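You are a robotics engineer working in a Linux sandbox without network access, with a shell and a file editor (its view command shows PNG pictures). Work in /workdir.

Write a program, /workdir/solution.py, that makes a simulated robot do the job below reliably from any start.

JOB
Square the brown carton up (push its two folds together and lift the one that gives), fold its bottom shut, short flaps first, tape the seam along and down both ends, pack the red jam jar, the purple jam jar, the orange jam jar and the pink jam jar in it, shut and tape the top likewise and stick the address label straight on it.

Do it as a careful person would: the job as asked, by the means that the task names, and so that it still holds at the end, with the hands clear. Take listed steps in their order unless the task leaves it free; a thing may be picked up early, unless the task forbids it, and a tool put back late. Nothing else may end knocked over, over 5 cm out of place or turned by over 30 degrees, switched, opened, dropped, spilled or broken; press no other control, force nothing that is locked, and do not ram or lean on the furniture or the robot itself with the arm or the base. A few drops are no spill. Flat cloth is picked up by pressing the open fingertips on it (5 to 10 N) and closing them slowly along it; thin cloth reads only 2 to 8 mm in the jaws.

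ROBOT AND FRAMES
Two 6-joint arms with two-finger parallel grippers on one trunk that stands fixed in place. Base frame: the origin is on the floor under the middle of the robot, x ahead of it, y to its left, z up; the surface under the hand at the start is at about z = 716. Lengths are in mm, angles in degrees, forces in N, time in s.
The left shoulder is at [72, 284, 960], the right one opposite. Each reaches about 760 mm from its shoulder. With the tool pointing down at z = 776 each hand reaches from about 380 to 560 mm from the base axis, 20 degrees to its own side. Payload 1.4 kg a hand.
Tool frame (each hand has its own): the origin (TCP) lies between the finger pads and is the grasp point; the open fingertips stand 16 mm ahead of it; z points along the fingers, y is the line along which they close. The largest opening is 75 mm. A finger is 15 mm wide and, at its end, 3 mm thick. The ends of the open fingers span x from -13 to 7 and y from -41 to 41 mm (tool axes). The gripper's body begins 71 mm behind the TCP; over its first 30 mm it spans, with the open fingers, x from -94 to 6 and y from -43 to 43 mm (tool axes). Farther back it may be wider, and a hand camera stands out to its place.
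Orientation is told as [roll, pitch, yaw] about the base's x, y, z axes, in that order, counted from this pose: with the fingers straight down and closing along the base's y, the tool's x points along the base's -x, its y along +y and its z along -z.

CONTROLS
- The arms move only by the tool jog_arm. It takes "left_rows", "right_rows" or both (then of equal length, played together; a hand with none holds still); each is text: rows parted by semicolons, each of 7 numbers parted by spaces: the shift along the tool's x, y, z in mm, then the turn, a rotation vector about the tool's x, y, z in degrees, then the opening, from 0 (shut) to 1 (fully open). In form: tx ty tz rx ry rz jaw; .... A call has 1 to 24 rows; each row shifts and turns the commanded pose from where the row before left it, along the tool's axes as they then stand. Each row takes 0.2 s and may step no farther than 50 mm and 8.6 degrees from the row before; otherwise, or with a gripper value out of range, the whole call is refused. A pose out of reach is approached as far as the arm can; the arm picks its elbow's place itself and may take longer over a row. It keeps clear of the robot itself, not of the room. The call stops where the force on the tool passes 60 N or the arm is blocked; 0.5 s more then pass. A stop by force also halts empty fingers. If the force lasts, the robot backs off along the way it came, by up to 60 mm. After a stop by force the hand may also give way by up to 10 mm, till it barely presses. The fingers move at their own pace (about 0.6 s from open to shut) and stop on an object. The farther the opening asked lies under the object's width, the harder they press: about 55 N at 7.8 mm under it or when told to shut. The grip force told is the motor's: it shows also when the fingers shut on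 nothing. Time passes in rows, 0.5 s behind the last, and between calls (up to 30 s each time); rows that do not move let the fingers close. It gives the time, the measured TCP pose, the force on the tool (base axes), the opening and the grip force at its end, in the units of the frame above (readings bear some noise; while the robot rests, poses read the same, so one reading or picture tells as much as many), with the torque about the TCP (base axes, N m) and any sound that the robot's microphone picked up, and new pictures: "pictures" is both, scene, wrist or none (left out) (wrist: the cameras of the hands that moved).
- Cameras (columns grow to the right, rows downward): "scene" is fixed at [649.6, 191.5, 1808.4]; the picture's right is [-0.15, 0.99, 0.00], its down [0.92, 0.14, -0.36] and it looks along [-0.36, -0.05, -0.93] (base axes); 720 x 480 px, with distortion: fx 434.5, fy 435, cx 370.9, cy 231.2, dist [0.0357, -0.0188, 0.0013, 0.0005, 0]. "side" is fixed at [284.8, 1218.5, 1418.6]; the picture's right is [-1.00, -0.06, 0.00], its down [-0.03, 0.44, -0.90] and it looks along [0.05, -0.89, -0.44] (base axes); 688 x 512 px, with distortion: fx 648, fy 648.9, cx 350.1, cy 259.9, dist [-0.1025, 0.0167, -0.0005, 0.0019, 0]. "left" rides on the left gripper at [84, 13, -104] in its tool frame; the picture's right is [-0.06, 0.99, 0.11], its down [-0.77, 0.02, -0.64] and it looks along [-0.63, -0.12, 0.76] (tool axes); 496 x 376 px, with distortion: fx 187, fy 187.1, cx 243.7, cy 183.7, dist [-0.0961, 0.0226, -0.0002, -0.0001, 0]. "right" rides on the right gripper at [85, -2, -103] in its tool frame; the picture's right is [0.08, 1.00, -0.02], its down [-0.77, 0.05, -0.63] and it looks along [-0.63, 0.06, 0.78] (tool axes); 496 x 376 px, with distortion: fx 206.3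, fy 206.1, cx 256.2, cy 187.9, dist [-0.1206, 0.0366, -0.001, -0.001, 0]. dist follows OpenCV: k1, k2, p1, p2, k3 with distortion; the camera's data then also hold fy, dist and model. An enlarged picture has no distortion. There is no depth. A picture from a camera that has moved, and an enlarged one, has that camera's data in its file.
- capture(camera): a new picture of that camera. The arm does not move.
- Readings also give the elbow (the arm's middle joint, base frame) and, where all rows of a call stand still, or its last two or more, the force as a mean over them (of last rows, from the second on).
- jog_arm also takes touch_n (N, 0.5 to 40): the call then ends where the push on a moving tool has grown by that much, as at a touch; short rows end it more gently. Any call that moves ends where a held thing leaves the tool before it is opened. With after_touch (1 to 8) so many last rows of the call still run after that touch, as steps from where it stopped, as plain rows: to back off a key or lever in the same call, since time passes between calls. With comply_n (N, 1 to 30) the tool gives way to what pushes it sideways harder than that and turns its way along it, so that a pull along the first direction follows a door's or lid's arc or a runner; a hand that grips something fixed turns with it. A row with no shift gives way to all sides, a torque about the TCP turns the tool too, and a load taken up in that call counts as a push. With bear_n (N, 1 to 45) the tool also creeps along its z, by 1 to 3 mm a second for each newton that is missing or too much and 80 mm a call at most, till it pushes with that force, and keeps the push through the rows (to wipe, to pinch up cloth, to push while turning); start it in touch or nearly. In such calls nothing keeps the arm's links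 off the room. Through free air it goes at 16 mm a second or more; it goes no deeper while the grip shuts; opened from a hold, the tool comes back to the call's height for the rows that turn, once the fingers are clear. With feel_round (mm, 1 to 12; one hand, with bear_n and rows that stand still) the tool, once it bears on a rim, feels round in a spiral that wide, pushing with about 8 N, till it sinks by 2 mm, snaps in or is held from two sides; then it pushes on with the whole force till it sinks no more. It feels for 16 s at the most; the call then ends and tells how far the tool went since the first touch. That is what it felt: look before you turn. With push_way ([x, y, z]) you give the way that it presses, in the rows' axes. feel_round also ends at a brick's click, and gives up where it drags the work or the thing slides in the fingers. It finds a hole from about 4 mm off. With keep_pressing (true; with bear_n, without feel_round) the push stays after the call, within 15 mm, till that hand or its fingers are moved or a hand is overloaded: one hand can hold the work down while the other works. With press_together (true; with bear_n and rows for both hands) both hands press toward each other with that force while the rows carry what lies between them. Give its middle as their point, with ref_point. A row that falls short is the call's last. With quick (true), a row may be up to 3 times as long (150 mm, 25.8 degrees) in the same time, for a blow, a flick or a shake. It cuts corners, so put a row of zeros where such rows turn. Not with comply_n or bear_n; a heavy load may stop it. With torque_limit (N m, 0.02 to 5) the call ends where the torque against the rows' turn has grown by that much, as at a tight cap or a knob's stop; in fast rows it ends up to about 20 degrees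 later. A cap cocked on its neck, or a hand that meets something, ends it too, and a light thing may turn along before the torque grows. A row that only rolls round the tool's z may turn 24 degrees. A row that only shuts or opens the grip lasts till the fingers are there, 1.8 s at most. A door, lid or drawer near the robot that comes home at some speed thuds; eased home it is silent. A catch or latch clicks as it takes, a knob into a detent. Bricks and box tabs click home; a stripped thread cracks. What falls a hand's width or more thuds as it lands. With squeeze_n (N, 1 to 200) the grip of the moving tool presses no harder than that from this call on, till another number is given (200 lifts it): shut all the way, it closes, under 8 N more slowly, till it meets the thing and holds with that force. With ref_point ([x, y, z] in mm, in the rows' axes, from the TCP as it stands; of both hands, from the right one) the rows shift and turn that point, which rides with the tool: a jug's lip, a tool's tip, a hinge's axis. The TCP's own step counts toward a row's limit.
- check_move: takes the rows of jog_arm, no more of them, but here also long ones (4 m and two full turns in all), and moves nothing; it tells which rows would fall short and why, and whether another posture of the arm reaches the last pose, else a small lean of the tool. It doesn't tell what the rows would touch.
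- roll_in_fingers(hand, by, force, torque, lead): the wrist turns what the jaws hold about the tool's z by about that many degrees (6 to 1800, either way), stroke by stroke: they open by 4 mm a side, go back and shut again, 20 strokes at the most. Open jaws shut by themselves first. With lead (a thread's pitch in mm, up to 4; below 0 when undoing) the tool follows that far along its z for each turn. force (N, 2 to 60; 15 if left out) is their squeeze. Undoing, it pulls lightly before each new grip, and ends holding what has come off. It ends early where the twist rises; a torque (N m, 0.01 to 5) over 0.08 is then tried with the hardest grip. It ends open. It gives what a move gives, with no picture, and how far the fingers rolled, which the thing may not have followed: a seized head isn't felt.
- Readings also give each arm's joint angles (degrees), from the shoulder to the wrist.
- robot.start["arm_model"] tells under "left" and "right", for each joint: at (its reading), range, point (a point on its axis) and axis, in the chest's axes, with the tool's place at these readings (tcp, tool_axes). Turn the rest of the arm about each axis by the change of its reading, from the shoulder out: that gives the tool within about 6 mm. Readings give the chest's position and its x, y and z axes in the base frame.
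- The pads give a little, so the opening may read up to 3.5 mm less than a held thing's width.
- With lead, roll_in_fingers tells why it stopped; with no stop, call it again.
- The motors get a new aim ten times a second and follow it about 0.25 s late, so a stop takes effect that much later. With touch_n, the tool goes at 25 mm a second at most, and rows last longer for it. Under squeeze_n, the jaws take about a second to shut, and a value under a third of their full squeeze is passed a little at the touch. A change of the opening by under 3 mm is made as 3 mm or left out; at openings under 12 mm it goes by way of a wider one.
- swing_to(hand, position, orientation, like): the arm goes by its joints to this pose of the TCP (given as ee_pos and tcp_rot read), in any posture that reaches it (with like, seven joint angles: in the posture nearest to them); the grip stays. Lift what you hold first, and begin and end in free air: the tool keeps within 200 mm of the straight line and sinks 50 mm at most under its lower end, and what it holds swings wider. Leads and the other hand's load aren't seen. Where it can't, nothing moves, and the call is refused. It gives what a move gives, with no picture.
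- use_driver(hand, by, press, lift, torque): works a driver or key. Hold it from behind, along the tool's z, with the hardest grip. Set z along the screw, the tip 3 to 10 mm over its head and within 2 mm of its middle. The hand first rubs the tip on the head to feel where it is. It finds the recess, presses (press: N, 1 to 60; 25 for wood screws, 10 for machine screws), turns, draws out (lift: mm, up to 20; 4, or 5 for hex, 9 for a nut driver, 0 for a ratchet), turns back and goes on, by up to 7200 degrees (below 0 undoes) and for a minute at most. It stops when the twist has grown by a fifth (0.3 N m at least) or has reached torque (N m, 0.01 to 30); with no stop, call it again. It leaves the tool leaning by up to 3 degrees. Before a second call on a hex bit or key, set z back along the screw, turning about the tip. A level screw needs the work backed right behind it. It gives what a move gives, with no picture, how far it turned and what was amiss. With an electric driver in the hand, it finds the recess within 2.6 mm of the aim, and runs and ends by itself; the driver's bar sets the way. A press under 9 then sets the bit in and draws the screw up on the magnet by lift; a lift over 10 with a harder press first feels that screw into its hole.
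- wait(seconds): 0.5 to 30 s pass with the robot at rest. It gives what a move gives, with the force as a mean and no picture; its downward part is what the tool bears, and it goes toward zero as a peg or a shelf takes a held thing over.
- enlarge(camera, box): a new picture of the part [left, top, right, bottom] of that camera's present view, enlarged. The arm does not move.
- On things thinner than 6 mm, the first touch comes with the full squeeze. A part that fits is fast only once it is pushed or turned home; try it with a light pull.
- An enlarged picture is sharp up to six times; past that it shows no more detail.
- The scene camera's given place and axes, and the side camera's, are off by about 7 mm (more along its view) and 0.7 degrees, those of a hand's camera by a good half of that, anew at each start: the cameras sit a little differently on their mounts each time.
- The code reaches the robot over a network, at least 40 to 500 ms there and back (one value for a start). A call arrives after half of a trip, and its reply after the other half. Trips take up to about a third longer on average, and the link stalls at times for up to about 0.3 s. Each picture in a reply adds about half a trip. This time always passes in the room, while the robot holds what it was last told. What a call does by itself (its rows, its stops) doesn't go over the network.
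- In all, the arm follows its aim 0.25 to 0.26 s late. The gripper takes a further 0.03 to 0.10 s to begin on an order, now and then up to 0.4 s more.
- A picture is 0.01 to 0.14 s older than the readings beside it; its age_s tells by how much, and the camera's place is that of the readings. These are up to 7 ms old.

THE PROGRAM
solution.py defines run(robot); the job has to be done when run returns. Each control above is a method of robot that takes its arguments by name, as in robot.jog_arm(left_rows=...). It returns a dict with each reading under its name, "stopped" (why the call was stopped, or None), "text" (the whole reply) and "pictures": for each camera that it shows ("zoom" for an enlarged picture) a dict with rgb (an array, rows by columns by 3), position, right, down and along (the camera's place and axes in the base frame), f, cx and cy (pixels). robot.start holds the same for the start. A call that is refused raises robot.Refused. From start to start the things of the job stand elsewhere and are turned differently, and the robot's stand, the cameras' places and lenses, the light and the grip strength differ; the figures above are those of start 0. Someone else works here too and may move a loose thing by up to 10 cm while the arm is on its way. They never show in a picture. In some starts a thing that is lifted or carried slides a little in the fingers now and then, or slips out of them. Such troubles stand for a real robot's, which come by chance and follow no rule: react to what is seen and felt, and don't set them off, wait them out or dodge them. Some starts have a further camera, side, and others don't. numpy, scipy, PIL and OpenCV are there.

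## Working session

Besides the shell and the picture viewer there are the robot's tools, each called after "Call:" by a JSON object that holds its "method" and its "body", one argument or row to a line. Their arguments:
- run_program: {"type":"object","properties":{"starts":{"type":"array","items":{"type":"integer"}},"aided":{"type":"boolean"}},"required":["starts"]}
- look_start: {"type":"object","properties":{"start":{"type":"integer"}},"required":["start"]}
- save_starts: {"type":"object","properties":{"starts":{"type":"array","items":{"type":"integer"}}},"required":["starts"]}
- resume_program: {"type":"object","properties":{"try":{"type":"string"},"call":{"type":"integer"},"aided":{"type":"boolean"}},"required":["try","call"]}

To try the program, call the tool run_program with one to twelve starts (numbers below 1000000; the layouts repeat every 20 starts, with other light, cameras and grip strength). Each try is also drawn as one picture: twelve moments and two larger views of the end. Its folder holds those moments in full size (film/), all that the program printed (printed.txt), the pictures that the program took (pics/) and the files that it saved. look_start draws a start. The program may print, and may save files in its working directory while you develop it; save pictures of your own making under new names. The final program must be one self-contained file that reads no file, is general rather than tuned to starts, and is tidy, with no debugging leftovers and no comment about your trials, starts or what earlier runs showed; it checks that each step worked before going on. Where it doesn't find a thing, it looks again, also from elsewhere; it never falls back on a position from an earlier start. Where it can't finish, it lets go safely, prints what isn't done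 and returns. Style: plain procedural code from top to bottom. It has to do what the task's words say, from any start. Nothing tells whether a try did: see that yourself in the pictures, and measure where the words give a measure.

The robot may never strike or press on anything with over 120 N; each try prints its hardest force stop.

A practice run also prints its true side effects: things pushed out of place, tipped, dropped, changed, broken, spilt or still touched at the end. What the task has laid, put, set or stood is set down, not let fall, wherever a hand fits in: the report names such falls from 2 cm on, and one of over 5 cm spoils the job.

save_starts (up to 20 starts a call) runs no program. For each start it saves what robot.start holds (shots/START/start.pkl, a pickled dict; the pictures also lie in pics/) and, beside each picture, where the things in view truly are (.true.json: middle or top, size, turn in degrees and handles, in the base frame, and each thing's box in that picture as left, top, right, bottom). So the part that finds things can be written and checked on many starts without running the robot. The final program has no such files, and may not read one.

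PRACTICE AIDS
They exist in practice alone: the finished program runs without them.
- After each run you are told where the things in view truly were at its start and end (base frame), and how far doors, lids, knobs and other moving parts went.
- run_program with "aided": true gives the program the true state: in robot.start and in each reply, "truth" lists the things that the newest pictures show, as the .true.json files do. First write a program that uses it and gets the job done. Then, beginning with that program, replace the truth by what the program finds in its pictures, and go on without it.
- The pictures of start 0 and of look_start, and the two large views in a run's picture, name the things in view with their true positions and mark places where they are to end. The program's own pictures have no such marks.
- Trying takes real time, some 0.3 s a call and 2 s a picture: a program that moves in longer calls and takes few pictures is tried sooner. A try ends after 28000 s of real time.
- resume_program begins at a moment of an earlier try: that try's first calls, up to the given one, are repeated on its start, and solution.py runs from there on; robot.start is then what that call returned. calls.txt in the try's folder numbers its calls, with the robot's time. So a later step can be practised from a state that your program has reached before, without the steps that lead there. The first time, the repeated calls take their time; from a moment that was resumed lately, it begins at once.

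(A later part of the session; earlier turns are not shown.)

Call:
{"method": "run_program", "body": {
  "starts": [20,21,22,23,24,25,26,27,29,30,31,33],
  "aided": true
}}

```text
start 20: the program ran to its end; ended at 333 s after 177 calls; force stops 0; side effects: none; picture: runs/080_start20/film.png
truly, at the start (base frame, mm): brown carton middle [369.0, 43.0, 718.0], turned -121.0 degrees; jam jar middle [200.0, -473.0, 756.0], turned 165.0 degrees; brown carton inside top [333.0, 65.0, 794.0], turned -121.0 degrees; jam jar middle [276.0, -470.0, 756.0], turned 31.0 degrees; jam jar middle [204.0, -359.0, 756.0], turned -46.0 degrees; jam jar middle [298.0, -369.0, 756.0], turned 140.0 degrees; address label middle [305.0, 418.0, 791.0], turned -88.0 degrees; label feeder middle [331.0, 419.0, 753.0], turned -88.0 degrees; red tape gun middle [330.0, 262.0, 745.0], turned -4.0 degrees; jar tray middle [259.0, -417.0, 721.0], turned 173.0 degrees; brown carton left bottom flap middle [311.0, 107.0, 724.0], turned to 0.0 degrees (shut 90.0, open 0.0); brown carton back top flap middle [366.0, -129.0, 727.0], turned to 0.0 degrees (shut 90.0, open 0.0); brown carton right wall middle [279.0, -107.0, 720.0], turned to 2.0 degrees (shut 90.0, open 0.0); brown carton back wall middle [292.0, -85.0, 727.0], turned to 178.0 degrees (shut 90.0, open 0.0); brown carton front bottom flap middle [295.0, 88.0, 718.0], turned to 0.0 degrees (shut 90.0, open 0.0); brown carton right bottom flap middle [208.0, -64.0, 720.0], turned to -0.0 degrees (shut 90.0, open 0.0)
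truly, at the end (base frame, mm): brown carton middle [437.0, -72.0, 840.0], turned 38.0 degrees; jam jar middle [200.0, -473.0, 756.0], turned 165.0 degrees; brown carton inside top [389.0, -12.0, 882.0], turned 38.0 degrees; jam jar middle [276.0, -470.0, 756.0], turned 31.0 degrees; jam jar middle [204.0, -359.0, 756.0], turned -46.0 degrees; jam jar middle [298.0, -369.0, 756.0], turned 140.0 degrees; address label middle [305.0, 418.0, 791.0], turned -88.0 degrees; brown carton left bottom flap middle [336.0, -55.0, 903.0], turned to 59.9 degrees (shut 90.0, open 0.0); brown carton front bottom flap middle [437.0, -72.0, 926.0], turned to 0.0 degrees (shut 90.0, open 0.0); brown carton right bottom flap middle [460.0, 44.0, 920.0], turned to 17.6 degrees (shut 90.0, open 0.0); brown carton back bottom flap middle [330.0, 63.0, 921.0], turned to -28.6 degrees (shut 90.0, open 0.0); brown carton left wall middle [310.0, -75.0, 840.0], turned to 89.7 degrees (shut 90.0, open 0.0); brown carton back wall middle [342.0, 48.0, 840.0], turned to 90.3 degrees (shut 90.0, open 0.0); brown carton right wall middle [469.0, 51.0, 840.0], turned to 89.7 degrees (shut 90.0, open 0.0); brown carton left top flap middle [309.0, -76.0, 757.0], turned to -1.0 degrees (shut 90.0, open 0.0); brown carton front top flap middle [437.0, -72.0, 753.0], turned to 1.1 degrees (shut 90.0, open 0.0)
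truly, parts that move: brown carton left bottom flap turns from 90 (shut) to 0 (open) degrees: 0 at the start, -3 to 102.2 on the way, 59.9 at the end; brown carton back top flap turns from 90 (shut) to 0 (open) degrees: 0 at the start, -1 to 0 on the way, -0.9 at the end; brown carton right wall turns from 90 (shut) to 0 (open) degrees: 2 at the start, 2 to 135 on the way, 89.7 at the end; brown carton back wall turns from 90 (shut) to 0 (open) degrees: 178 at the start, 45 to 178 on the way, 90.3 at the end; brown carton front bottom flap turns from 90 (shut) to 0 (open) degrees: 0 at the start, -0.1 to 0.6 on the way, 0 at the end; brown carton right bottom flap turns from 90 (shut) to 0 (open) degrees: -0 at the start, -0.1 to 41.4 on the way, 17.6 at the end; soap bar drawer slides from 0 (shut) to 270 (open) mm: 0 at the start, 0 to 0 on the way, 0 at the end; brown carton back bottom flap turns from 90 (shut) to 0 (open) degrees: 0 at the start, -61.1 to 0 on the way, -28.6 at the end
Could not shut and tape the bottom: row 4 (row 4: the arm would meet the other arm; short by 4.0 mm and 0.0 degrees).
Not done: shut and tape the bottom, turn the carton over, set the carton straight, pack the red jam jar, pack the purple jam jar, pack the orange jam jar, pack the pink jam jar, shut and tape the top, put the tape gun back, stick the label on.

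start 21: the program ran to its end; ended at 235 s after 110 calls; force stops 0; side effects: none; picture: runs/080_start21/film.png
truly, at the start (base frame, mm): brown carton middle [471.0, -79.0, 725.0], turned -97.0 degrees; jam jar middle [461.0, -507.0, 761.0], turned -11.0 degrees; brown carton inside top [430.0, -74.0, 802.0], turned -97.0 degrees; jam jar middle [385.0, -395.0, 761.0], turned -39.0 degrees; jam jar middle [359.0, -484.0, 761.0], turned 137.0 degrees; jam jar middle [467.0, -445.0, 761.0], turned 53.0 degrees; address label middle [544.0, 339.0, 799.0], turned -69.0 degrees; jar tray middle [420.0, -450.0, 730.0], turned -25.0 degrees; brown carton right bottom flap middle [369.0, -243.0, 728.0], turned to -0.0 degrees (shut 90.0, open 0.0); brown carton back bottom flap middle [368.0, -218.0, 734.0], turned to 0.0 degrees (shut 90.0, open 0.0); brown carton right wall middle [451.0, -253.0, 728.0], turned to 2.0 degrees (shut 90.0, open 0.0); brown carton back wall middle [454.0, -228.0, 734.0], turned to 178.0 degrees (shut 90.0, open 0.0); label feeder middle [568.0, 348.0, 761.0], turned -69.0 degrees; brown carton right top flap middle [532.0, -263.0, 728.0], turned to -0.0 degrees (shut 90.0, open 0.0); red tape gun middle [478.0, 178.0, 753.0], turned -3.0 degrees; brown carton back top flap middle [539.0, -238.0, 734.0], turned to 0.0 degrees (shut 90.0, open 0.0)
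truly, at the end (base frame, mm): brown carton middle [491.0, -15.0, 725.0], turned -90.0 degrees; jam jar middle [461.0, -507.0, 761.0], turned -11.0 degrees; brown carton inside top [448.0, -15.0, 802.0], turned -90.0 degrees; jam jar middle [385.0, -395.0, 761.0], turned -39.0 degrees; jam jar middle [359.0, -484.0, 761.0], turned 137.0 degrees; jam jar middle [467.0, -445.0, 761.0], turned 53.0 degrees; address label middle [544.0, 339.0, 799.0], turned -69.0 degrees; brown carton back bottom flap middle [410.0, -8.0, 899.0], turned to -30.8 degrees (shut 90.0, open 0.0); brown carton back wall middle [491.0, -9.0, 879.0], turned to 87.9 degrees (shut 90.0, open 0.0); brown carton right bottom flap middle [407.0, -113.0, 802.0], turned to 0.7 degrees (shut 90.0, open 0.0); brown carton right wall middle [490.0, -114.0, 802.0], turned to 92.1 degrees (shut 90.0, open 0.0); brown carton back top flap middle [577.0, -10.0, 879.0], turned to -0.8 degrees (shut 90.0, open 0.0); brown carton left bottom flap middle [409.0, 90.0, 802.0], turned to 0.0 degrees (shut 90.0, open 0.0); brown carton front bottom flap middle [404.0, -14.0, 725.0], turned to -0.0 degrees (shut 90.0, open 0.0); brown carton right top flap middle [572.0, -114.0, 802.0], turned to 1.0 degrees (shut 90.0, open 0.0); brown carton left wall middle [491.0, 90.0, 802.0], turned to 92.1 degrees (shut 90.0, open 0.0)
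truly, parts that move: brown carton right bottom flap turns from 90 (shut) to 0 (open) degrees: -0 at the start, -0 to 5.5 on the way, 0.7 at the end; brown carton back bottom flap turns from 90 (shut) to 0 (open) degrees: 0 at the start, -65.4 to 0 on the way, -30.8 at the end; brown carton right wall turns from 90 (shut) to 0 (open) degrees: 2 at the start, 2 to 135 on the way, 92.1 at the end; brown carton back wall turns from 90 (shut) to 0 (open) degrees: 178 at the start, 45 to 178 on the way, 87.9 at the end; brown carton right top flap turns from 90 (shut) to 0 (open) degrees: -0 at the start, -0 to 1 on the way, 1 at the end; brown carton back top flap turns from 90 (shut) to 0 (open) degrees: 0 at the start, -0.8 to 0 on the way, -0.8 at the end; soap bar drawer slides from 0 (shut) to 270 (open) mm: 0 at the start, 0 to 0 on the way, 0 at the end; brown carton front bottom flap turns from 90 (shut) to 0 (open) degrees: 0 at the start, -0.1 to 0.1 on the way, -0 at the end
Could not stand the carton up: row 12 (row 12: the arm would meet the other arm; short by 8.0 mm and 6.0 degrees).
Not done: stand the carton up, lay the tape gun ready, shut and tape the bottom, turn the carton over, set the carton straight, pack the red jam jar, pack the purple jam jar, pack the orange jam jar, pack the pink jam jar, shut and tape the top, put the tape gun back, stick the label on.

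start 22: the program ran to its end; ended at 110 s after 77 calls; force stops 0; side effects: none; picture: runs/080_start22/film.png
truly, at the start (base frame, mm): jam jar middle [361.0, -297.0, 760.0], turned 146.0 degrees; brown carton inside top [461.0, 131.0, 797.0], turned -116.0 degrees; jam jar middle [409.0, -232.0, 760.0], turned 15.0 degrees; jam jar middle [455.0, -356.0, 760.0], turned -19.0 degrees; jam jar middle [480.0, -281.0, 760.0], turned 119.0 degrees; address label middle [549.0, 507.0, 793.0], turned -115.0 degrees; hand towel middle [296.0, -746.0, 879.0], its own corners [[135.0, -967.0, 879.0], [434.0, -975.0, 879.0], [450.0, -533.0, 879.0], [151.0, -525.0, 879.0]], 100% lying open; soap bar drawer middle [329.0, -684.0, 774.0], slid to 0.0 (shut 0.0, open 270.0); jar tray middle [424.0, -307.0, 724.0], turned 54.0 degrees; label feeder middle [572.0, 495.0, 756.0], turned -115.0 degrees; red tape gun middle [530.0, 320.0, 747.0], turned 0.0 degrees; brown carton left bottom flap middle [436.0, 171.0, 727.0], turned to 0.0 degrees (shut 90.0, open 0.0); brown carton front bottom flap middle [422.0, 150.0, 720.0], turned to 0.0 degrees (shut 90.0, open 0.0)
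truly, at the end (base frame, mm): jam jar middle [361.0, -297.0, 760.0], turned 146.0 degrees; brown carton inside top [454.0, 119.0, 797.0], turned -104.0 degrees; jam jar middle [409.0, -232.0, 760.0], turned 15.0 degrees; jam jar middle [455.0, -356.0, 760.0], turned -19.0 degrees; jam jar middle [480.0, -281.0, 760.0], turned 119.0 degrees; address label middle [549.0, 507.0, 793.0], turned -115.0 degrees; brown carton back bottom flap middle [375.0, -16.0, 730.0], turned to -0.8 degrees (shut 90.0, open 0.0); brown carton left wall middle [501.0, 133.0, 727.0], turned to 2.0 degrees (shut 90.0, open 0.0); brown carton front top flap middle [579.0, 89.0, 721.0], turned to 1.1 degrees (shut 90.0, open 0.0); brown carton back wall middle [459.0, -37.0, 729.0], turned to 178.0 degrees (shut 90.0, open 0.0); brown carton left top flap middle [581.0, 114.0, 727.0], turned to -0.7 degrees (shut 90.0, open 0.0); brown carton back top flap middle [543.0, -57.0, 730.0], turned to -0.6 degrees (shut 90.0, open 0.0); brown carton front bottom flap middle [411.0, 129.0, 720.0], turned to 0.0 degrees (shut 90.0, open 0.0); brown carton left bottom flap middle [420.0, 153.0, 727.0], turned to 0.0 degrees (shut 90.0, open 0.0); red tape gun middle [530.0, 320.0, 747.0], turned 0.0 degrees; jar tray middle [424.0, -307.0, 724.0], turned 54.0 degrees
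truly, parts that move: soap bar drawer slides from 0 (shut) to 270 (open) mm: 0 at the start, 0 to 0 on the way, 0 at the end; brown carton left bottom flap turns from 90 (shut) to 0 (open) degrees: 0 at the start, 0 to 0 on the way, 0 at the end; brown carton front bottom flap turns from 90 (shut) to 0 (open) degrees: 0 at the start, 0 to 0 on the way, 0 at the end; moth block drawer slides from 0 (shut) to 270 (open) mm: 0 at the start, 0 to 0 on the way, 0 at the end; brown carton back wall turns from 90 (shut) to 0 (open) degrees: 178 at the start, 178 to 178 on the way, 178 at the end; brown carton back top flap turns from 90 (shut) to 0 (open) degrees: 0 at the start, -0.6 to 0 on the way, -0.6 at the end; brown carton back bottom flap turns from 90 (shut) to 0 (open) degrees: 0 at the start, -7 to 0 on the way, -0.8 at the end; brown carton left wall turns from 90 (shut) to 0 (open) degrees: 2 at the start, 2 to 2 on the way, 2 at the end
Could not square the carton up: row 1 (row 1: the arm would meet the other arm; short by 9.0 mm and 2.0 degrees).
Not done: square the carton up, stand the carton up, lay the tape gun ready, shut and tape the bottom, turn the carton over, set the carton straight, pack the red jam jar, pack the purple jam jar, pack the orange jam jar, pack the pink jam jar, shut and tape the top, put the tape gun back, stick the label on.

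start 23: the program ran to its end; ended at 452 s after 216 calls; force stops 0; side effects: none; picture: runs/080_start23/film.png
truly, at the start (base frame, mm): brown carton middle [342.0, 13.0, 728.0], turned -113.0 degrees; jam jar middle [354.0, -365.0, 765.0], turned 19.0 degrees; brown carton inside top [303.0, 30.0, 805.0], turned -113.0 degrees; jam jar middle [258.0, -346.0, 765.0], turned 100.0 degrees; jam jar middle [233.0, -450.0, 765.0], turned -85.0 degrees; jam jar middle [310.0, -450.0, 765.0], turned -69.0 degrees; address label middle [369.0, 368.0, 802.0], turned -103.0 degrees; brown carton left bottom flap middle [276.0, 69.0, 735.0], turned to 0.0 degrees (shut 90.0, open 0.0); brown carton front bottom flap middle [263.0, 47.0, 728.0], turned to 0.0 degrees (shut 90.0, open 0.0); jar tray middle [278.0, -410.0, 733.0], turned -106.0 degrees; brown carton left wall middle [352.0, 36.0, 735.0], turned to 2.0 degrees (shut 90.0, open 0.0); brown carton back bottom flap middle [203.0, -90.0, 737.0], turned to 0.0 degrees (shut 90.0, open 0.0); brown carton back wall middle [282.0, -125.0, 737.0], turned to 178.0 degrees (shut 90.0, open 0.0); brown carton right bottom flap middle [196.0, -115.0, 731.0], turned to -0.0 degrees (shut 90.0, open 0.0); brown carton right wall middle [272.0, -148.0, 731.0], turned to 2.0 degrees (shut 90.0, open 0.0); brown carton left top flap middle [427.0, 3.0, 735.0], turned to 0.0 degrees (shut 90.0, open 0.0)
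truly, at the end (base frame, mm): brown carton middle [362.0, -48.0, 850.0], turned 87.0 degrees; jam jar middle [354.0, -365.0, 765.0], turned 19.0 degrees; brown carton inside top [285.0, -44.0, 892.0], turned 87.0 degrees; jam jar middle [258.0, -346.0, 765.0], turned 100.0 degrees; jam jar middle [233.0, -450.0, 765.0], turned -85.0 degrees; jam jar middle [310.0, -450.0, 765.0], turned -69.0 degrees; address label middle [369.0, 368.0, 802.0], turned -103.0 degrees; brown carton front bottom flap middle [332.0, -46.0, 922.0], turned to 51.7 degrees (shut 90.0, open 0.0); brown carton right bottom flap middle [290.0, 17.0, 895.0], turned to 88.6 degrees (shut 90.0, open 0.0); red tape gun middle [547.0, 284.0, 755.0], turned 83.0 degrees; brown carton left bottom flap middle [280.0, -110.0, 897.0], turned to 85.4 degrees (shut 90.0, open 0.0); carton leaflet middle [733.0, 132.0, 859.0], turned -107.0 degrees; brown carton right wall middle [290.0, 55.0, 850.0], turned to 92.1 degrees (shut 90.0, open 0.0); brown carton back bottom flap middle [185.0, -44.0, 928.0], turned to -38.4 degrees (shut 90.0, open 0.0); brown carton left wall middle [279.0, -148.0, 850.0], turned to 92.1 degrees (shut 90.0, open 0.0); label feeder middle [394.0, 362.0, 764.0], turned -103.0 degrees
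truly, parts that move: brown carton left bottom flap turns from 90 (shut) to 0 (open) degrees: 0 at the start, -3.2 to 125.2 on the way, 85.4 at the end; brown carton front bottom flap turns from 90 (shut) to 0 (open) degrees: 0 at the start, -0.1 to 90.3 on the way, 51.7 at the end; brown carton left wall turns from 90 (shut) to 0 (open) degrees: 2 at the start, 2 to 135 on the way, 92.1 at the end; brown carton back bottom flap turns from 90 (shut) to 0 (open) degrees: 0 at the start, -78 to 0 on the way, -38.4 at the end; brown carton back wall turns from 90 (shut) to 0 (open) degrees: 178 at the start, 45 to 178 on the way, 87.9 at the end; brown carton right bottom flap turns from 90 (shut) to 0 (open) degrees: -0 at the start, -0.2 to 101 on the way, 88.6 at the end; brown carton right wall turns from 90 (shut) to 0 (open) degrees: 2 at the start, 2 to 135 on the way, 92.1 at the end; brown carton left top flap turns from 90 (shut) to 0 (open) degrees: 0 at the start, -1.3 to 0.1 on the way, -1.3 at the end
Could not shut and tape the bottom: the hand is held back.
Not done: shut and tape the bottom, turn the carton over, set the carton straight, pack the red jam jar, pack the purple jam jar, pack the orange jam jar, pack the pink jam jar, shut and tape the top, put the tape gun back, stick the label on.

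start 24: the program ran to its end; ended at 361 s after 171 calls; force stops 0; side effects: none; picture: runs/080_start24/film.png
truly, at the start (base frame, mm): brown carton middle [321.0, 45.0, 730.0], turned -89.0 degrees; jam jar middle [297.0, -417.0, 769.0], turned 116.0 degrees; brown carton inside top [279.0, 45.0, 807.0], turned -89.0 degrees; jam jar middle [307.0, -343.0, 769.0], turned 126.0 degrees; jam jar middle [227.0, -348.0, 769.0], turned 51.0 degrees; jam jar middle [229.0, -415.0, 769.0], turned 14.0 degrees; address label middle [430.0, 412.0, 804.0], turned -97.0 degrees; label feeder middle [456.0, 409.0, 766.0], turned -97.0 degrees; red tape gun middle [370.0, 246.0, 757.0], turned 3.0 degrees; jar tray middle [275.0, -385.0, 734.0], turned 174.0 degrees; brown carton right bottom flap middle [241.0, -130.0, 733.0], turned to -0.0 degrees (shut 90.0, open 0.0); brown carton back wall middle [323.0, -104.0, 739.0], turned to 178.0 degrees (shut 90.0, open 0.0); brown carton back bottom flap middle [236.0, -105.0, 739.0], turned to 0.0 degrees (shut 90.0, open 0.0); brown carton back top flap middle [409.0, -104.0, 739.0], turned to 0.0 degrees (shut 90.0, open 0.0); brown carton left wall middle [321.0, 71.0, 737.0], turned to 2.0 degrees (shut 90.0, open 0.0); brown carton left bottom flap middle [239.0, 70.0, 737.0], turned to 0.0 degrees (shut 90.0, open 0.0)
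truly, at the end (base frame, mm): brown carton middle [384.0, -68.0, 852.0], turned 43.0 degrees; jam jar middle [297.0, -417.0, 769.0], turned 116.0 degrees; brown carton inside top [331.0, -12.0, 895.0], turned 43.0 degrees; jam jar middle [307.0, -343.0, 769.0], turned 126.0 degrees; jam jar middle [227.0, -348.0, 769.0], turned 51.0 degrees; jam jar middle [229.0, -415.0, 769.0], turned 14.0 degrees; address label middle [430.0, 412.0, 804.0], turned -97.0 degrees; brown carton front bottom flap middle [384.0, -67.0, 939.0], turned to 1.5 degrees (shut 90.0, open 0.0); brown carton left bottom flap middle [282.0, -59.0, 915.0], turned to 61.3 degrees (shut 90.0, open 0.0); brown carton right bottom flap middle [397.0, 49.0, 933.0], turned to 18.3 degrees (shut 90.0, open 0.0); brown carton back bottom flap middle [265.0, 58.0, 933.0], turned to -32.0 degrees (shut 90.0, open 0.0); brown carton left wall middle [257.0, -82.0, 852.0], turned to 89.9 degrees (shut 90.0, open 0.0); brown carton back wall middle [279.0, 43.0, 852.0], turned to 90.1 degrees (shut 90.0, open 0.0); brown carton right wall middle [405.0, 58.0, 852.0], turned to 89.9 degrees (shut 90.0, open 0.0); brown carton front top flap middle [384.0, -68.0, 766.0], turned to 0.7 degrees (shut 90.0, open 0.0); brown carton left top flap middle [257.0, -83.0, 770.0], turned to -1.1 degrees (shut 90.0, open 0.0)
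truly, parts that move: brown carton right bottom flap turns from 90 (shut) to 0 (open) degrees: -0 at the start, -0.6 to 41.4 on the way, 18.3 at the end; brown carton back wall turns from 90 (shut) to 0 (open) degrees: 178 at the start, 45 to 178 on the way, 90.1 at the end; brown carton back bottom flap turns from 90 (shut) to 0 (open) degrees: 0 at the start, -66.7 to 0 on the way, -32 at the end; brown carton back top flap turns from 90 (shut) to 0 (open) degrees: 0 at the start, -1.2 to 0 on the way, -0.9 at the end; brown carton left wall turns from 90 (shut) to 0 (open) degrees: 2 at the start, 2 to 135 on the way, 89.9 at the end; brown carton left bottom flap turns from 90 (shut) to 0 (open) degrees: 0 at the start, -3.4 to 107.7 on the way, 61.3 at the end; soap bar drawer slides from 0 (shut) to 270 (open) mm: 0 at the start, 0 to 0 on the way, 0 at the end; brown carton left top flap turns from 90 (shut) to 0 (open) degrees: 0 at the start, -1.2 to 0 on the way, -1.1 at the end
Could not shut and tape the bottom: row 10 (row 10: the arm would meet the other arm; short by 6.0 mm and 1.0 degrees).
Not done: shut and tape the bottom, turn the carton over, set the carton straight, pack the red jam jar, pack the purple jam jar, pack the orange jam jar, pack the pink jam jar, shut and tape the top, put the tape gun back, stick the label on.

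start 25: the program ran to its end; ended at 446 s after 213 calls; force stops 0; side effects: none; picture: runs/080_start25/film.png
truly, at the start (base frame, mm): brown carton middle [459.0, 174.0, 725.0], turned -98.0 degrees; jam jar middle [581.0, -218.0, 764.0], turned -60.0 degrees; brown carton inside top [417.0, 180.0, 802.0], turned -98.0 degrees; jam jar middle [536.0, -168.0, 764.0], turned -53.0 degrees; jam jar middle [513.0, -286.0, 764.0], turned 50.0 degrees; jam jar middle [462.0, -207.0, 764.0], turned 3.0 degrees; address label middle [463.0, 517.0, 799.0], turned -89.0 degrees; hand towel middle [322.0, -706.0, 884.0], its own corners [[182.0, -941.0, 885.0], [480.0, -922.0, 885.0], [457.0, -480.0, 885.0], [158.0, -499.0, 885.0]], 100% lying open; soap bar drawer middle [349.0, -641.0, 779.0], slid to 0.0 (shut 0.0, open 270.0); brown carton left bottom flap middle [381.0, 211.0, 732.0], turned to 0.0 degrees (shut 90.0, open 0.0); brown carton front bottom flap middle [373.0, 186.0, 725.0], turned to 0.0 degrees (shut 90.0, open 0.0); brown carton back bottom flap middle [352.0, 38.0, 735.0], turned to 0.0 degrees (shut 90.0, open 0.0); brown carton right bottom flap middle [352.0, 13.0, 728.0], turned to -0.0 degrees (shut 90.0, open 0.0); brown carton left wall middle [462.0, 199.0, 732.0], turned to 2.0 degrees (shut 90.0, open 0.0); brown carton back wall middle [437.0, 26.0, 735.0], turned to 178.0 degrees (shut 90.0, open 0.0); brown carton right wall middle [434.0, 1.0, 728.0], turned to 2.0 degrees (shut 90.0, open 0.0)
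truly, at the end (base frame, mm): brown carton middle [352.0, 119.0, 848.0], turned -155.0 degrees; jam jar middle [581.0, -218.0, 764.0], turned -60.0 degrees; brown carton inside top [385.0, 50.0, 890.0], turned -155.0 degrees; jam jar middle [536.0, -168.0, 764.0], turned -53.0 degrees; jam jar middle [513.0, -286.0, 764.0], turned 50.0 degrees; jam jar middle [462.0, -207.0, 764.0], turned 3.0 degrees; address label middle [463.0, 517.0, 799.0], turned -89.0 degrees; brown carton back bottom flap middle [404.0, 7.0, 919.0], turned to 52.3 degrees (shut 90.0, open 0.0); brown carton front bottom flap middle [365.0, 92.0, 919.0], turned to 52.3 degrees (shut 90.0, open 0.0); brown carton left bottom flap middle [443.0, 76.0, 894.0], turned to 87.1 degrees (shut 90.0, open 0.0); brown carton right bottom flap middle [327.0, 23.0, 894.0], turned to 87.1 degrees (shut 90.0, open 0.0); red tape gun middle [397.0, 380.0, 753.0], turned -53.0 degrees; brown carton back wall middle [417.0, -20.0, 848.0], turned to 90.1 degrees (shut 90.0, open 0.0); brown carton left wall middle [477.0, 92.0, 848.0], turned to 89.9 degrees (shut 90.0, open 0.0); brown carton right wall middle [292.0, 7.0, 848.0], turned to 89.9 degrees (shut 90.0, open 0.0); label feeder middle [489.0, 517.0, 761.0], turned -89.0 degrees
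truly, parts that move: soap bar drawer slides from 0 (shut) to 270 (open) mm: 0 at the start, 0 to 0 on the way, 0 at the end; brown carton left bottom flap turns from 90 (shut) to 0 (open) degrees: 0 at the start, 0 to 100.7 on the way, 87.1 at the end; brown carton front bottom flap turns from 90 (shut) to 0 (open) degrees: 0 at the start, -0.1 to 90.3 on the way, 52.3 at the end; brown carton back bottom flap turns from 90 (shut) to 0 (open) degrees: 0 at the start, -72.5 to 90.3 on the way, 52.3 at the end; brown carton right bottom flap turns from 90 (shut) to 0 (open) degrees: -0 at the start, -1.7 to 125 on the way, 87.1 at the end; brown carton left wall turns from 90 (shut) to 0 (open) degrees: 2 at the start, 2 to 92.7 on the way, 89.9 at the end; brown carton back wall turns from 90 (shut) to 0 (open) degrees: 178 at the start, 45 to 178 on the way, 90.1 at the end; brown carton right wall turns from 90 (shut) to 0 (open) degrees: 2 at the start, 2 to 135 on the way, 89.9 at the end
Could not shut and tape the bottom: no free way for the arm.
Not done: shut and tape the bottom, turn the carton over, set the carton straight, pack the red jam jar, pack the purple jam jar, pack the orange jam jar, pack the pink jam jar, shut and tape the top, put the tape gun back, stick the label on.

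start 26: the program ran to its end; ended at 323 s after 174 calls; force stops 0; side effects: none; picture: runs/080_start26/film.png
truly, at the start (base frame, mm): brown carton middle [403.0, 57.0, 726.0], turned -77.0 degrees; jam jar middle [435.0, -270.0, 765.0], turned -175.0 degrees; brown carton inside top [362.0, 48.0, 803.0], turned -77.0 degrees; jam jar middle [530.0, -333.0, 765.0], turned -123.0 degrees; jam jar middle [535.0, -263.0, 765.0], turned -13.0 degrees; jam jar middle [437.0, -339.0, 765.0], turned 102.0 degrees; address label middle [500.0, 518.0, 799.0], turned -106.0 degrees; hand towel middle [317.0, -743.0, 885.0], its own corners [[172.0, -975.0, 885.0], [471.0, -962.0, 885.0], [456.0, -520.0, 885.0], [157.0, -532.0, 885.0]], 100% lying open; soap bar drawer middle [345.0, -678.0, 780.0], slid to 0.0 (shut 0.0, open 270.0); red tape gun middle [466.0, 323.0, 753.0], turned 4.0 degrees; label feeder middle [525.0, 511.0, 762.0], turned -106.0 degrees; jar tray middle [491.0, -297.0, 730.0], turned 9.0 degrees; brown carton left wall middle [397.0, 82.0, 733.0], turned to 2.0 degrees (shut 90.0, open 0.0); brown carton left bottom flap middle [317.0, 64.0, 733.0], turned to 0.0 degrees (shut 90.0, open 0.0); brown carton left top flap middle [478.0, 100.0, 733.0], turned to 0.0 degrees (shut 90.0, open 0.0); brown carton right bottom flap middle [361.0, -132.0, 729.0], turned to -0.0 degrees (shut 90.0, open 0.0)
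truly, at the end (base frame, mm): brown carton middle [297.0, 36.0, 848.0], turned -146.0 degrees; jam jar middle [435.0, -270.0, 765.0], turned -175.0 degrees; brown carton inside top [340.0, -28.0, 890.0], turned -146.0 degrees; jam jar middle [530.0, -333.0, 765.0], turned -123.0 degrees; jam jar middle [535.0, -263.0, 765.0], turned -13.0 degrees; jam jar middle [437.0, -339.0, 765.0], turned 102.0 degrees; address label middle [500.0, 518.0, 799.0], turned -106.0 degrees; brown carton left bottom flap middle [410.0, 20.0, 927.0], turned to 23.8 degrees (shut 90.0, open 0.0); brown carton back bottom flap middle [394.0, -112.0, 927.0], turned to -36.6 degrees (shut 90.0, open 0.0); brown carton right bottom flap middle [282.0, -68.0, 913.0], turned to 58.3 degrees (shut 90.0, open 0.0); brown carton front bottom flap middle [297.0, 36.0, 935.0], turned to -0.5 degrees (shut 90.0, open 0.0); brown carton back wall middle [381.0, -93.0, 848.0], turned to 91.0 degrees (shut 90.0, open 0.0); brown carton right wall middle [255.0, -86.0, 848.0], turned to 89.0 degrees (shut 90.0, open 0.0); brown carton left wall middle [423.0, 29.0, 848.0], turned to 89.0 degrees (shut 90.0, open 0.0); brown carton back top flap middle [381.0, -92.0, 762.0], turned to 1.0 degrees (shut 90.0, open 0.0); brown carton right top flap middle [255.0, -85.0, 766.0], turned to 0.9 degrees (shut 90.0, open 0.0)
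truly, parts that move: soap bar drawer slides from 0 (shut) to 270 (open) mm: 0 at the start, 0 to 0 on the way, 0 at the end; brown carton left wall turns from 90 (shut) to 0 (open) degrees: 2 at the start, 2 to 135 on the way, 89 at the end; brown carton left bottom flap turns from 90 (shut) to 0 (open) degrees: 0 at the start, -0.5 to 41.4 on the way, 23.8 at the end; brown carton left top flap turns from 90 (shut) to 0 (open) degrees: 0 at the start, -0.7 to 0 on the way, -0.6 at the end; brown carton right bottom flap turns from 90 (shut) to 0 (open) degrees: -0 at the start, -3.3 to 99.8 on the way, 58.3 at the end; moth block drawer slides from 0 (shut) to 270 (open) mm: 0 at the start, 0 to 0 on the way, 0 at the end; brown carton back bottom flap turns from 90 (shut) to 0 (open) degrees: 0 at the start, -74.5 to 0 on the way, -36.6 at the end; brown carton back wall turns from 90 (shut) to 0 (open) degrees: 178 at the start, 45 to 178 on the way, 91 at the end
Could not shut and tape the bottom: no free way for the arm.
Not done: shut and tape the bottom, turn the carton over, set the carton straight, pack the red jam jar, pack the purple jam jar, pack the orange jam jar, pack the pink jam jar, shut and tape the top, put the tape gun back, stick the label on.

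start 27: the program ran to its end; ended at 505 s after 241 calls; force stops 0; side effects: none; picture: runs/080_start27/film.png
truly, at the start (base frame, mm): brown carton middle [425.0, -54.0, 725.0], turned -115.0 degrees; jam jar middle [414.0, -411.0, 763.0], turned 178.0 degrees; brown carton inside top [387.0, -36.0, 802.0], turned -115.0 degrees; jam jar middle [430.0, -516.0, 763.0], turned -149.0 degrees; jam jar middle [326.0, -513.0, 763.0], turned 113.0 degrees; jam jar middle [331.0, -434.0, 763.0], turned -36.0 degrees; address label middle [481.0, 346.0, 799.0], turned -104.0 degrees; label feeder middle [506.0, 340.0, 761.0], turned -104.0 degrees; red tape gun middle [456.0, 195.0, 752.0], turned -5.0 degrees; hand towel middle [174.0, -869.0, 884.0], its own corners [[5.0, -1082.0, 884.0], [303.0, -1104.0, 884.0], [338.0, -663.0, 884.0], [40.0, -641.0, 884.0]], 100% lying open; soap bar drawer middle [210.0, -808.0, 779.0], slid to 0.0 (shut 0.0, open 270.0); jar tray middle [375.0, -462.0, 729.0], turned 176.0 degrees; brown carton left bottom flap middle [361.0, 4.0, 732.0], turned to 0.0 degrees (shut 90.0, open 0.0); brown carton front bottom flap middle [347.0, -17.0, 725.0], turned to 0.0 degrees (shut 90.0, open 0.0)
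truly, at the end (base frame, mm): brown carton middle [574.0, -57.0, 847.0], turned -2.0 degrees; jam jar middle [414.0, -411.0, 763.0], turned 178.0 degrees; brown carton inside top [576.0, 20.0, 890.0], turned -2.0 degrees; jam jar middle [430.0, -516.0, 763.0], turned -149.0 degrees; jam jar middle [326.0, -513.0, 763.0], turned 113.0 degrees; jam jar middle [331.0, -434.0, 763.0], turned -36.0 degrees; address label middle [481.0, 346.0, 799.0], turned -104.0 degrees; brown carton left bottom flap middle [477.0, 23.0, 930.0], turned to 2.1 degrees (shut 90.0, open 0.0); brown carton back bottom flap middle [582.0, 129.0, 915.0], turned to -58.7 degrees (shut 90.0, open 0.0); brown carton front bottom flap middle [574.0, -57.0, 934.0], turned to 0.1 degrees (shut 90.0, open 0.0); brown carton left wall middle [476.0, 23.0, 847.0], turned to 89.1 degrees (shut 90.0, open 0.0); brown carton back wall middle [581.0, 97.0, 847.0], turned to 90.9 degrees (shut 90.0, open 0.0); brown carton right bottom flap middle [680.0, 17.0, 930.0], turned to -1.4 degrees (shut 90.0, open 0.0); brown carton right wall middle [679.0, 17.0, 847.0], turned to 89.1 degrees (shut 90.0, open 0.0); brown carton left top flap middle [477.0, 23.0, 765.0], turned to 1.3 degrees (shut 90.0, open 0.0); brown carton back top flap middle [581.0, 97.0, 761.0], turned to -0.0 degrees (shut 90.0, open 0.0)
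truly, parts that move: soap bar drawer slides from 0 (shut) to 270 (open) mm: 0 at the start, 0 to 0 on the way, 0 at the end; brown carton left bottom flap turns from 90 (shut) to 0 (open) degrees: 0 at the start, 0 to 17.4 on the way, 2.1 at the end; brown carton front bottom flap turns from 90 (shut) to 0 (open) degrees: 0 at the start, -0.1 to 0.4 on the way, 0.1 at the end; brown carton right top flap turns from 90 (shut) to 0 (open) degrees: -0 at the start, -0 to -0 on the way, 0 at the end; brown carton back top flap turns from 90 (shut) to 0 (open) degrees: 0 at the start, -1.7 to 1 on the way, -0 at the end; brown carton left wall turns from 90 (shut) to 0 (open) degrees: 2 at the start, 2 to 135 on the way, 89.1 at the end; brown carton right wall turns from 90 (shut) to 0 (open) degrees: 2 at the start, 2 to 135 on the way, 89.1 at the end; brown carton back wall turns from 90 (shut) to 0 (open) degrees: 178 at the start, 45 to 178 on the way, 90.9 at the end
Could not shut and tape the bottom: the carton does not stand square.
Not done: shut and tape the bottom, turn the carton over, set the carton straight, pack the red jam jar, pack the purple jam jar, pack the orange jam jar, pack the pink jam jar, shut and tape the top, put the tape gun back, stick the label on.

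start 29: the program ran to its end; ended at 546 s after 263 calls; force stops 0; side effects: none; picture: runs/080_start29/film.png
truly, at the start (base frame, mm): jam jar middle [501.0, -255.0, 749.0], turned 113.0 degrees; brown carton inside top [389.0, 76.0, 789.0], turned -81.0 degrees; jam jar middle [495.0, -349.0, 749.0], turned -33.0 degrees; jam jar middle [587.0, -347.0, 749.0], turned -159.0 degrees; jam jar middle [579.0, -269.0, 749.0], turned -139.0 degrees; address label middle [482.0, 434.0, 785.0], turned -71.0 degrees; brown carton left bottom flap middle [345.0, 94.0, 718.0], turned to 0.0 degrees (shut 90.0, open 0.0); brown carton front bottom flap middle [346.0, 69.0, 712.0], turned to 0.0 degrees (shut 90.0, open 0.0); brown carton left wall middle [427.0, 107.0, 718.0], turned to 2.0 degrees (shut 90.0, open 0.0); brown carton back bottom flap middle [369.0, -79.0, 721.0], turned to 0.0 degrees (shut 90.0, open 0.0); brown carton left top flap middle [508.0, 120.0, 718.0], turned to 0.0 degrees (shut 90.0, open 0.0); brown carton front top flap middle [516.0, 96.0, 712.0], turned to 0.0 degrees (shut 90.0, open 0.0); brown carton back wall middle [454.0, -66.0, 721.0], turned to 178.0 degrees (shut 90.0, open 0.0); brown carton right bottom flap middle [377.0, -104.0, 715.0], turned to -0.0 degrees (shut 90.0, open 0.0); brown carton right wall middle [458.0, -91.0, 715.0], turned to 2.0 degrees (shut 90.0, open 0.0); red tape gun middle [477.0, 273.0, 739.0], turned 7.0 degrees
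truly, at the end (base frame, mm): brown carton middle [315.0, 44.0, 834.0], turned -142.0 degrees; jam jar middle [501.0, -255.0, 749.0], turned 113.0 degrees; brown carton inside top [362.0, -16.0, 876.0], turned -142.0 degrees; jam jar middle [495.0, -349.0, 749.0], turned -33.0 degrees; jam jar middle [587.0, -347.0, 749.0], turned -159.0 degrees; jam jar middle [579.0, -269.0, 749.0], turned -139.0 degrees; address label middle [482.0, 434.0, 785.0], turned -71.0 degrees; brown carton back bottom flap middle [387.0, -46.0, 882.0], turned to 90.2 degrees (shut 90.0, open 0.0); red tape gun middle [377.0, 321.0, 739.0], turned -52.0 degrees; brown carton left bottom flap middle [413.0, 23.0, 879.0], turned to 89.9 degrees (shut 90.0, open 0.0); brown carton front bottom flap middle [339.0, 14.0, 882.0], turned to 90.0 degrees (shut 90.0, open 0.0); brown carton back wall middle [410.0, -76.0, 834.0], turned to 89.8 degrees (shut 90.0, open 0.0); brown carton right bottom flap middle [312.0, -55.0, 879.0], turned to 89.9 degrees (shut 90.0, open 0.0); brown carton left wall middle [443.0, 46.0, 834.0], turned to 90.2 degrees (shut 90.0, open 0.0); label feeder middle [507.0, 443.0, 748.0], turned -71.0 degrees; brown carton right wall middle [282.0, -79.0, 834.0], turned to 90.2 degrees (shut 90.0, open 0.0)
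truly, parts that move: brown carton left bottom flap turns from 90 (shut) to 0 (open) degrees: 0 at the start, -0.7 to 101.9 on the way, 89.9 at the end; brown carton front bottom flap turns from 90 (shut) to 0 (open) degrees: 0 at the start, -0.1 to 90.3 on the way, 90 at the end; brown carton left wall turns from 90 (shut) to 0 (open) degrees: 2 at the start, 2 to 92.5 on the way, 90.2 at the end; brown carton back bottom flap turns from 90 (shut) to 0 (open) degrees: 0 at the start, -67.4 to 90.3 on the way, 90.2 at the end; brown carton left top flap turns from 90 (shut) to 0 (open) degrees: 0 at the start, -0.2 to 0 on the way, -0.2 at the end; brown carton front top flap turns from 90 (shut) to 0 (open) degrees: 0 at the start, -1.5 to 5.3 on the way, 5.3 at the end; brown carton back wall turns from 90 (shut) to 0 (open) degrees: 178 at the start, 45 to 178 on the way, 89.8 at the end; brown carton right bottom flap turns from 90 (shut) to 0 (open) degrees: -0 at the start, -1.5 to 102.1 on the way, 89.9 at the end
Could not shut and tape the bottom: the hand is held back.
Not done: shut and tape the bottom, turn the carton over, set the carton straight, pack the red jam jar, pack the purple jam jar, pack the orange jam jar, pack the pink jam jar, shut and tape the top, put the tape gun back, stick the label on.

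start 30: the program ran to its end; ended at 970 s after 513 calls; force stops 0; side effects: none; picture: runs/080_start30/film.png
truly, at the start (base frame, mm): brown carton middle [360.0, 188.0, 722.0], turned -88.0 degrees; jam jar middle [407.0, -265.0, 759.0], turned -36.0 degrees; brown carton inside top [318.0, 187.0, 799.0], turned -88.0 degrees; jam jar middle [459.0, -202.0, 759.0], turned -87.0 degrees; jam jar middle [336.0, -184.0, 759.0], turned -140.0 degrees; jam jar middle [422.0, -131.0, 759.0], turned 127.0 degrees; address label middle [370.0, 560.0, 796.0], turned -51.0 degrees; hand towel middle [337.0, -679.0, 881.0], its own corners [[210.0, -920.0, 881.0], [507.0, -886.0, 881.0], [460.0, -446.0, 881.0], [163.0, -480.0, 881.0]], 100% lying open; soap bar drawer middle [361.0, -612.0, 776.0], slid to 0.0 (shut 0.0, open 270.0); brown carton left bottom flap middle [277.0, 210.0, 729.0], turned to 0.0 degrees (shut 90.0, open 0.0); brown carton front bottom flap middle [274.0, 185.0, 722.0], turned to 0.0 degrees (shut 90.0, open 0.0); brown carton left wall middle [359.0, 214.0, 729.0], turned to 2.0 degrees (shut 90.0, open 0.0); brown carton back bottom flap middle [280.0, 35.0, 731.0], turned to 0.0 degrees (shut 90.0, open 0.0); brown carton back wall middle [366.0, 39.0, 731.0], turned to 178.0 degrees (shut 90.0, open 0.0); brown carton left top flap middle [442.0, 217.0, 729.0], turned to 0.0 degrees (shut 90.0, open 0.0); brown carton front top flap middle [447.0, 192.0, 722.0], turned to 0.0 degrees (shut 90.0, open 0.0)
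truly, at the end (base frame, mm): brown carton middle [357.0, 205.0, 770.0], turned 32.0 degrees; jam jar middle [418.0, 192.0, 761.0], turned -109.0 degrees; brown carton inside top [398.0, 140.0, 728.0], turned 32.0 degrees; jam jar middle [456.0, 134.0, 761.0], turned 59.0 degrees; jam jar middle [342.0, 147.0, 761.0], turned 162.0 degrees; jam jar middle [376.0, 87.0, 761.0], turned -111.0 degrees; address label middle [370.0, 560.0, 796.0], turned -51.0 degrees; red tape gun middle [410.0, 392.0, 750.0], turned -1.0 degrees; brown carton front top flap middle [378.0, 172.0, 820.0], turned to 88.6 degrees (shut 90.0, open 0.0); brown carton right top flap middle [452.0, 174.0, 815.0], turned to 89.6 degrees (shut 90.0, open 0.0); brown carton right wall middle [485.0, 194.0, 770.0], turned to 89.9 degrees (shut 90.0, open 0.0); label feeder middle [390.0, 577.0, 758.0], turned -51.0 degrees; brown carton front bottom flap middle [378.0, 172.0, 722.0], turned to 90.0 degrees (shut 90.0, open 0.0); brown carton left top flap middle [345.0, 106.0, 815.0], turned to 89.6 degrees (shut 90.0, open 0.0); brown carton back top flap middle [419.0, 107.0, 819.0], turned to 88.9 degrees (shut 90.0, open 0.0); brown carton left bottom flap middle [345.0, 106.0, 726.0], turned to 89.7 degrees (shut 90.0, open 0.0)
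truly, parts that move: soap bar drawer slides from 0 (shut) to 270 (open) mm: 0 at the start, 0 to 0 on the way, 0 at the end; brown carton left bottom flap turns from 90 (shut) to 0 (open) degrees: 0 at the start, 0 to 97.9 on the way, 89.7 at the end; brown carton front bottom flap turns from 90 (shut) to 0 (open) degrees: 0 at the start, -0.1 to 90.3 on the way, 90 at the end; brown carton left wall turns from 90 (shut) to 0 (open) degrees: 2 at the start, 2 to 135 on the way, 89.9 at the end; brown carton back bottom flap turns from 90 (shut) to 0 (open) degrees: 0 at the start, -79.2 to 90.3 on the way, 90 at the end; brown carton back wall turns from 90 (shut) to 0 (open) degrees: 178 at the start, 45 to 178 on the way, 90.1 at the end; brown carton left top flap turns from 90 (shut) to 0 (open) degrees: 0 at the start, -3.7 to 103.7 on the way, 89.6 at the end; brown carton front top flap turns from 90 (shut) to 0 (open) degrees: 0 at the start, -2.4 to 90.3 on the way, 88.6 at the end
Could not put the tape gun back: row 1 (row 1: the arm can't take that pose from this posture; short by 0.0 mm and 3.0 degrees).
Not done: put the tape gun back, stick the label on.

start 31: the program ran to its end; ended at 325 s after 166 calls; force stops 0; side effects: none; picture: runs/080_start31/film.png
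truly, at the start (base frame, mm): brown carton middle [348.0, 9.0, 730.0], turned -93.0 degrees; jam jar middle [367.0, -402.0, 765.0], turned 61.0 degrees; brown carton inside top [306.0, 11.0, 807.0], turned -93.0 degrees; jam jar middle [301.0, -464.0, 765.0], turned 128.0 degrees; jam jar middle [327.0, -524.0, 765.0], turned -150.0 degrees; jam jar middle [400.0, -490.0, 765.0], turned -28.0 degrees; address label middle [375.0, 349.0, 803.0], turned -93.0 degrees; brown carton front bottom flap middle [261.0, 13.0, 730.0], turned to 0.0 degrees (shut 90.0, open 0.0); brown carton left bottom flap middle [267.0, 38.0, 736.0], turned to 0.0 degrees (shut 90.0, open 0.0); brown carton back bottom flap middle [253.0, -136.0, 739.0], turned to 0.0 degrees (shut 90.0, open 0.0); soap bar drawer middle [186.0, -799.0, 784.0], slid to 0.0 (shut 0.0, open 270.0); hand towel middle [155.0, -862.0, 889.0], its own corners [[0.0, -1087.0, 889.0], [299.0, -1088.0, 889.0], [304.0, -645.0, 889.0], [5.0, -644.0, 889.0]], 100% lying open; brown carton left wall middle [349.0, 34.0, 736.0], turned to 2.0 degrees (shut 90.0, open 0.0); brown carton back wall middle [340.0, -141.0, 739.0], turned to 178.0 degrees (shut 90.0, open 0.0); brown carton right bottom flap middle [256.0, -162.0, 732.0], turned to -0.0 degrees (shut 90.0, open 0.0); brown carton right wall middle [338.0, -166.0, 732.0], turned to 2.0 degrees (shut 90.0, open 0.0)
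truly, at the end (base frame, mm): brown carton middle [414.0, -114.0, 852.0], turned 38.0 degrees; jam jar middle [367.0, -402.0, 765.0], turned 61.0 degrees; brown carton inside top [368.0, -54.0, 894.0], turned 38.0 degrees; jam jar middle [301.0, -464.0, 765.0], turned 128.0 degrees; jam jar middle [327.0, -524.0, 765.0], turned -150.0 degrees; jam jar middle [400.0, -490.0, 765.0], turned -28.0 degrees; address label middle [375.0, 349.0, 803.0], turned -93.0 degrees; brown carton left bottom flap middle [315.0, -95.0, 918.0], turned to 56.1 degrees (shut 90.0, open 0.0); brown carton front bottom flap middle [414.0, -114.0, 938.0], turned to 0.0 degrees (shut 90.0, open 0.0); brown carton right bottom flap middle [441.0, 4.0, 933.0], turned to 18.1 degrees (shut 90.0, open 0.0); brown carton back bottom flap middle [312.0, 30.0, 931.0], turned to -37.6 degrees (shut 90.0, open 0.0); brown carton left wall middle [289.0, -114.0, 852.0], turned to 87.5 degrees (shut 90.0, open 0.0); brown carton back wall middle [326.0, 11.0, 852.0], turned to 92.5 degrees (shut 90.0, open 0.0); brown carton right wall middle [451.0, 11.0, 852.0], turned to 87.5 degrees (shut 90.0, open 0.0); brown carton left top flap middle [289.0, -114.0, 770.0], turned to 0.0 degrees (shut 90.0, open 0.0); brown carton front top flap middle [414.0, -114.0, 766.0], turned to 1.4 degrees (shut 90.0, open 0.0)
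truly, parts that move: brown carton front bottom flap turns from 90 (shut) to 0 (open) degrees: 0 at the start, -0.1 to 1.2 on the way, 0 at the end; brown carton left bottom flap turns from 90 (shut) to 0 (open) degrees: 0 at the start, -3.3 to 96.6 on the way, 56.1 at the end; brown carton back bottom flap turns from 90 (shut) to 0 (open) degrees: 0 at the start, -81.7 to 0 on the way, -37.6 at the end; soap bar drawer slides from 0 (shut) to 270 (open) mm: 0 at the start, 0 to 0 on the way, 0 at the end; brown carton left wall turns from 90 (shut) to 0 (open) degrees: 2 at the start, 2 to 135 on the way, 87.5 at the end; brown carton back wall turns from 90 (shut) to 0 (open) degrees: 178 at the start, 45 to 178 on the way, 92.5 at the end; brown carton right bottom flap turns from 90 (shut) to 0 (open) degrees: -0 at the start, -0.2 to 40.7 on the way, 18.1 at the end; brown carton right wall turns from 90 (shut) to 0 (open) degrees: 2 at the start, 2 to 135 on the way, 87.5 at the end
Could not shut and tape the bottom: row 4 (row 4: the arm would meet the other arm; short by 4.0 mm and 0.0 degrees).
Not done: shut and tape the bottom, turn the carton over, set the carton straight, pack the red jam jar, pack the purple jam jar, pack the orange jam jar, pack the pink jam jar, shut and tape the top, put the tape gun back, stick the label on.

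start 33: the program ran to its end; ended at 146 s after 81 calls; force stops 0; side effects: none; picture: runs/080_start33/film.png
truly, at the start (base frame, mm): jam jar middle [455.0, -335.0, 751.0], turned 73.0 degrees; brown carton inside top [295.0, 97.0, 790.0], turned -99.0 degrees; jam jar middle [413.0, -236.0, 751.0], turned 63.0 degrees; jam jar middle [391.0, -371.0, 751.0], turned 72.0 degrees; jam jar middle [347.0, -274.0, 751.0], turned -46.0 degrees; address label middle [362.0, 433.0, 787.0], turned -83.0 degrees; brown carton left wall middle [341.0, 115.0, 720.0], turned to 2.0 degrees (shut 90.0, open 0.0); brown carton left bottom flap middle [259.0, 129.0, 720.0], turned to 0.0 degrees (shut 90.0, open 0.0); brown carton front bottom flap middle [252.0, 104.0, 714.0], turned to 0.0 degrees (shut 90.0, open 0.0); brown carton left top flap middle [422.0, 102.0, 720.0], turned to 0.0 degrees (shut 90.0, open 0.0); brown carton back top flap middle [398.0, -71.0, 723.0], turned to 0.0 degrees (shut 90.0, open 0.0); brown carton front top flap middle [422.0, 77.0, 714.0], turned to 0.0 degrees (shut 90.0, open 0.0); brown carton back wall middle [313.0, -57.0, 723.0], turned to 178.0 degrees (shut 90.0, open 0.0); jar tray middle [402.0, -309.0, 718.0], turned 113.0 degrees; brown carton back bottom flap middle [228.0, -44.0, 723.0], turned to 0.0 degrees (shut 90.0, open 0.0); brown carton right bottom flap middle [227.0, -69.0, 716.0], turned to -0.0 degrees (shut 90.0, open 0.0)
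truly, at the end (base frame, mm): brown carton middle [451.0, 129.0, 714.0], turned -83.0 degrees; jam jar middle [455.0, -335.0, 751.0], turned 73.0 degrees; brown carton inside top [409.0, 124.0, 790.0], turned -83.0 degrees; jam jar middle [413.0, -236.0, 751.0], turned 63.0 degrees; jam jar middle [391.0, -371.0, 751.0], turned 72.0 degrees; jam jar middle [347.0, -274.0, 751.0], turned -46.0 degrees; address label middle [362.0, 433.0, 787.0], turned -83.0 degrees; brown carton back bottom flap middle [390.0, -29.0, 745.0], turned to -35.2 degrees (shut 90.0, open 0.0); red tape gun middle [363.0, 259.0, 741.0], turned 24.0 degrees; brown carton left bottom flap middle [366.0, 144.0, 720.0], turned to 0.0 degrees (shut 90.0, open 0.0); brown carton right bottom flap middle [390.0, -54.0, 716.0], turned to -0.1 degrees (shut 90.0, open 0.0); brown carton front bottom flap middle [365.0, 119.0, 714.0], turned to 0.0 degrees (shut 90.0, open 0.0); brown carton back wall middle [469.0, -20.0, 723.0], turned to 178.0 degrees (shut 90.0, open 0.0); brown carton left wall middle [448.0, 154.0, 720.0], turned to 2.0 degrees (shut 90.0, open 0.0); brown carton back top flap middle [555.0, -9.0, 723.0], turned to -0.4 degrees (shut 90.0, open 0.0); label feeder middle [388.0, 436.0, 749.0], turned -83.0 degrees
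truly, parts that move: brown carton left wall turns from 90 (shut) to 0 (open) degrees: 2 at the start, 2 to 2 on the way, 2 at the end; brown carton left bottom flap turns from 90 (shut) to 0 (open) degrees: 0 at the start, 0 to 0 on the way, 0 at the end; brown carton front bottom flap turns from 90 (shut) to 0 (open) degrees: 0 at the start, 0 to 0 on the way, 0 at the end; brown carton left top flap turns from 90 (shut) to 0 (open) degrees: 0 at the start, 0 to 0.2 on the way, 0 at the end; brown carton back top flap turns from 90 (shut) to 0 (open) degrees: 0 at the start, -0.4 to 0 on the way, -0.4 at the end; brown carton front top flap turns from 90 (shut) to 0 (open) degrees: 0 at the start, 0 to 0.4 on the way, 0.4 at the end; brown carton back wall turns from 90 (shut) to 0 (open) degrees: 178 at the start, 178 to 178 on the way, 178 at the end; brown carton back bottom flap turns from 90 (shut) to 0 (open) degrees: 0 at the start, -72 to 0 on the way, -35.2 at the end
Could not square the carton up: row 7 (row 7: the arm would meet the other arm; short by 22.0 mm and 5.0 degrees).
Not done: square the carton up, stand the carton up, lay the tape gun ready, shut and tape the bottom, turn the carton over, set the carton straight, pack the red jam jar, pack the purple jam jar, pack the orange jam jar, pack the pink jam jar, shut and tape the top, put the tape gun back, stick the label on.
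```

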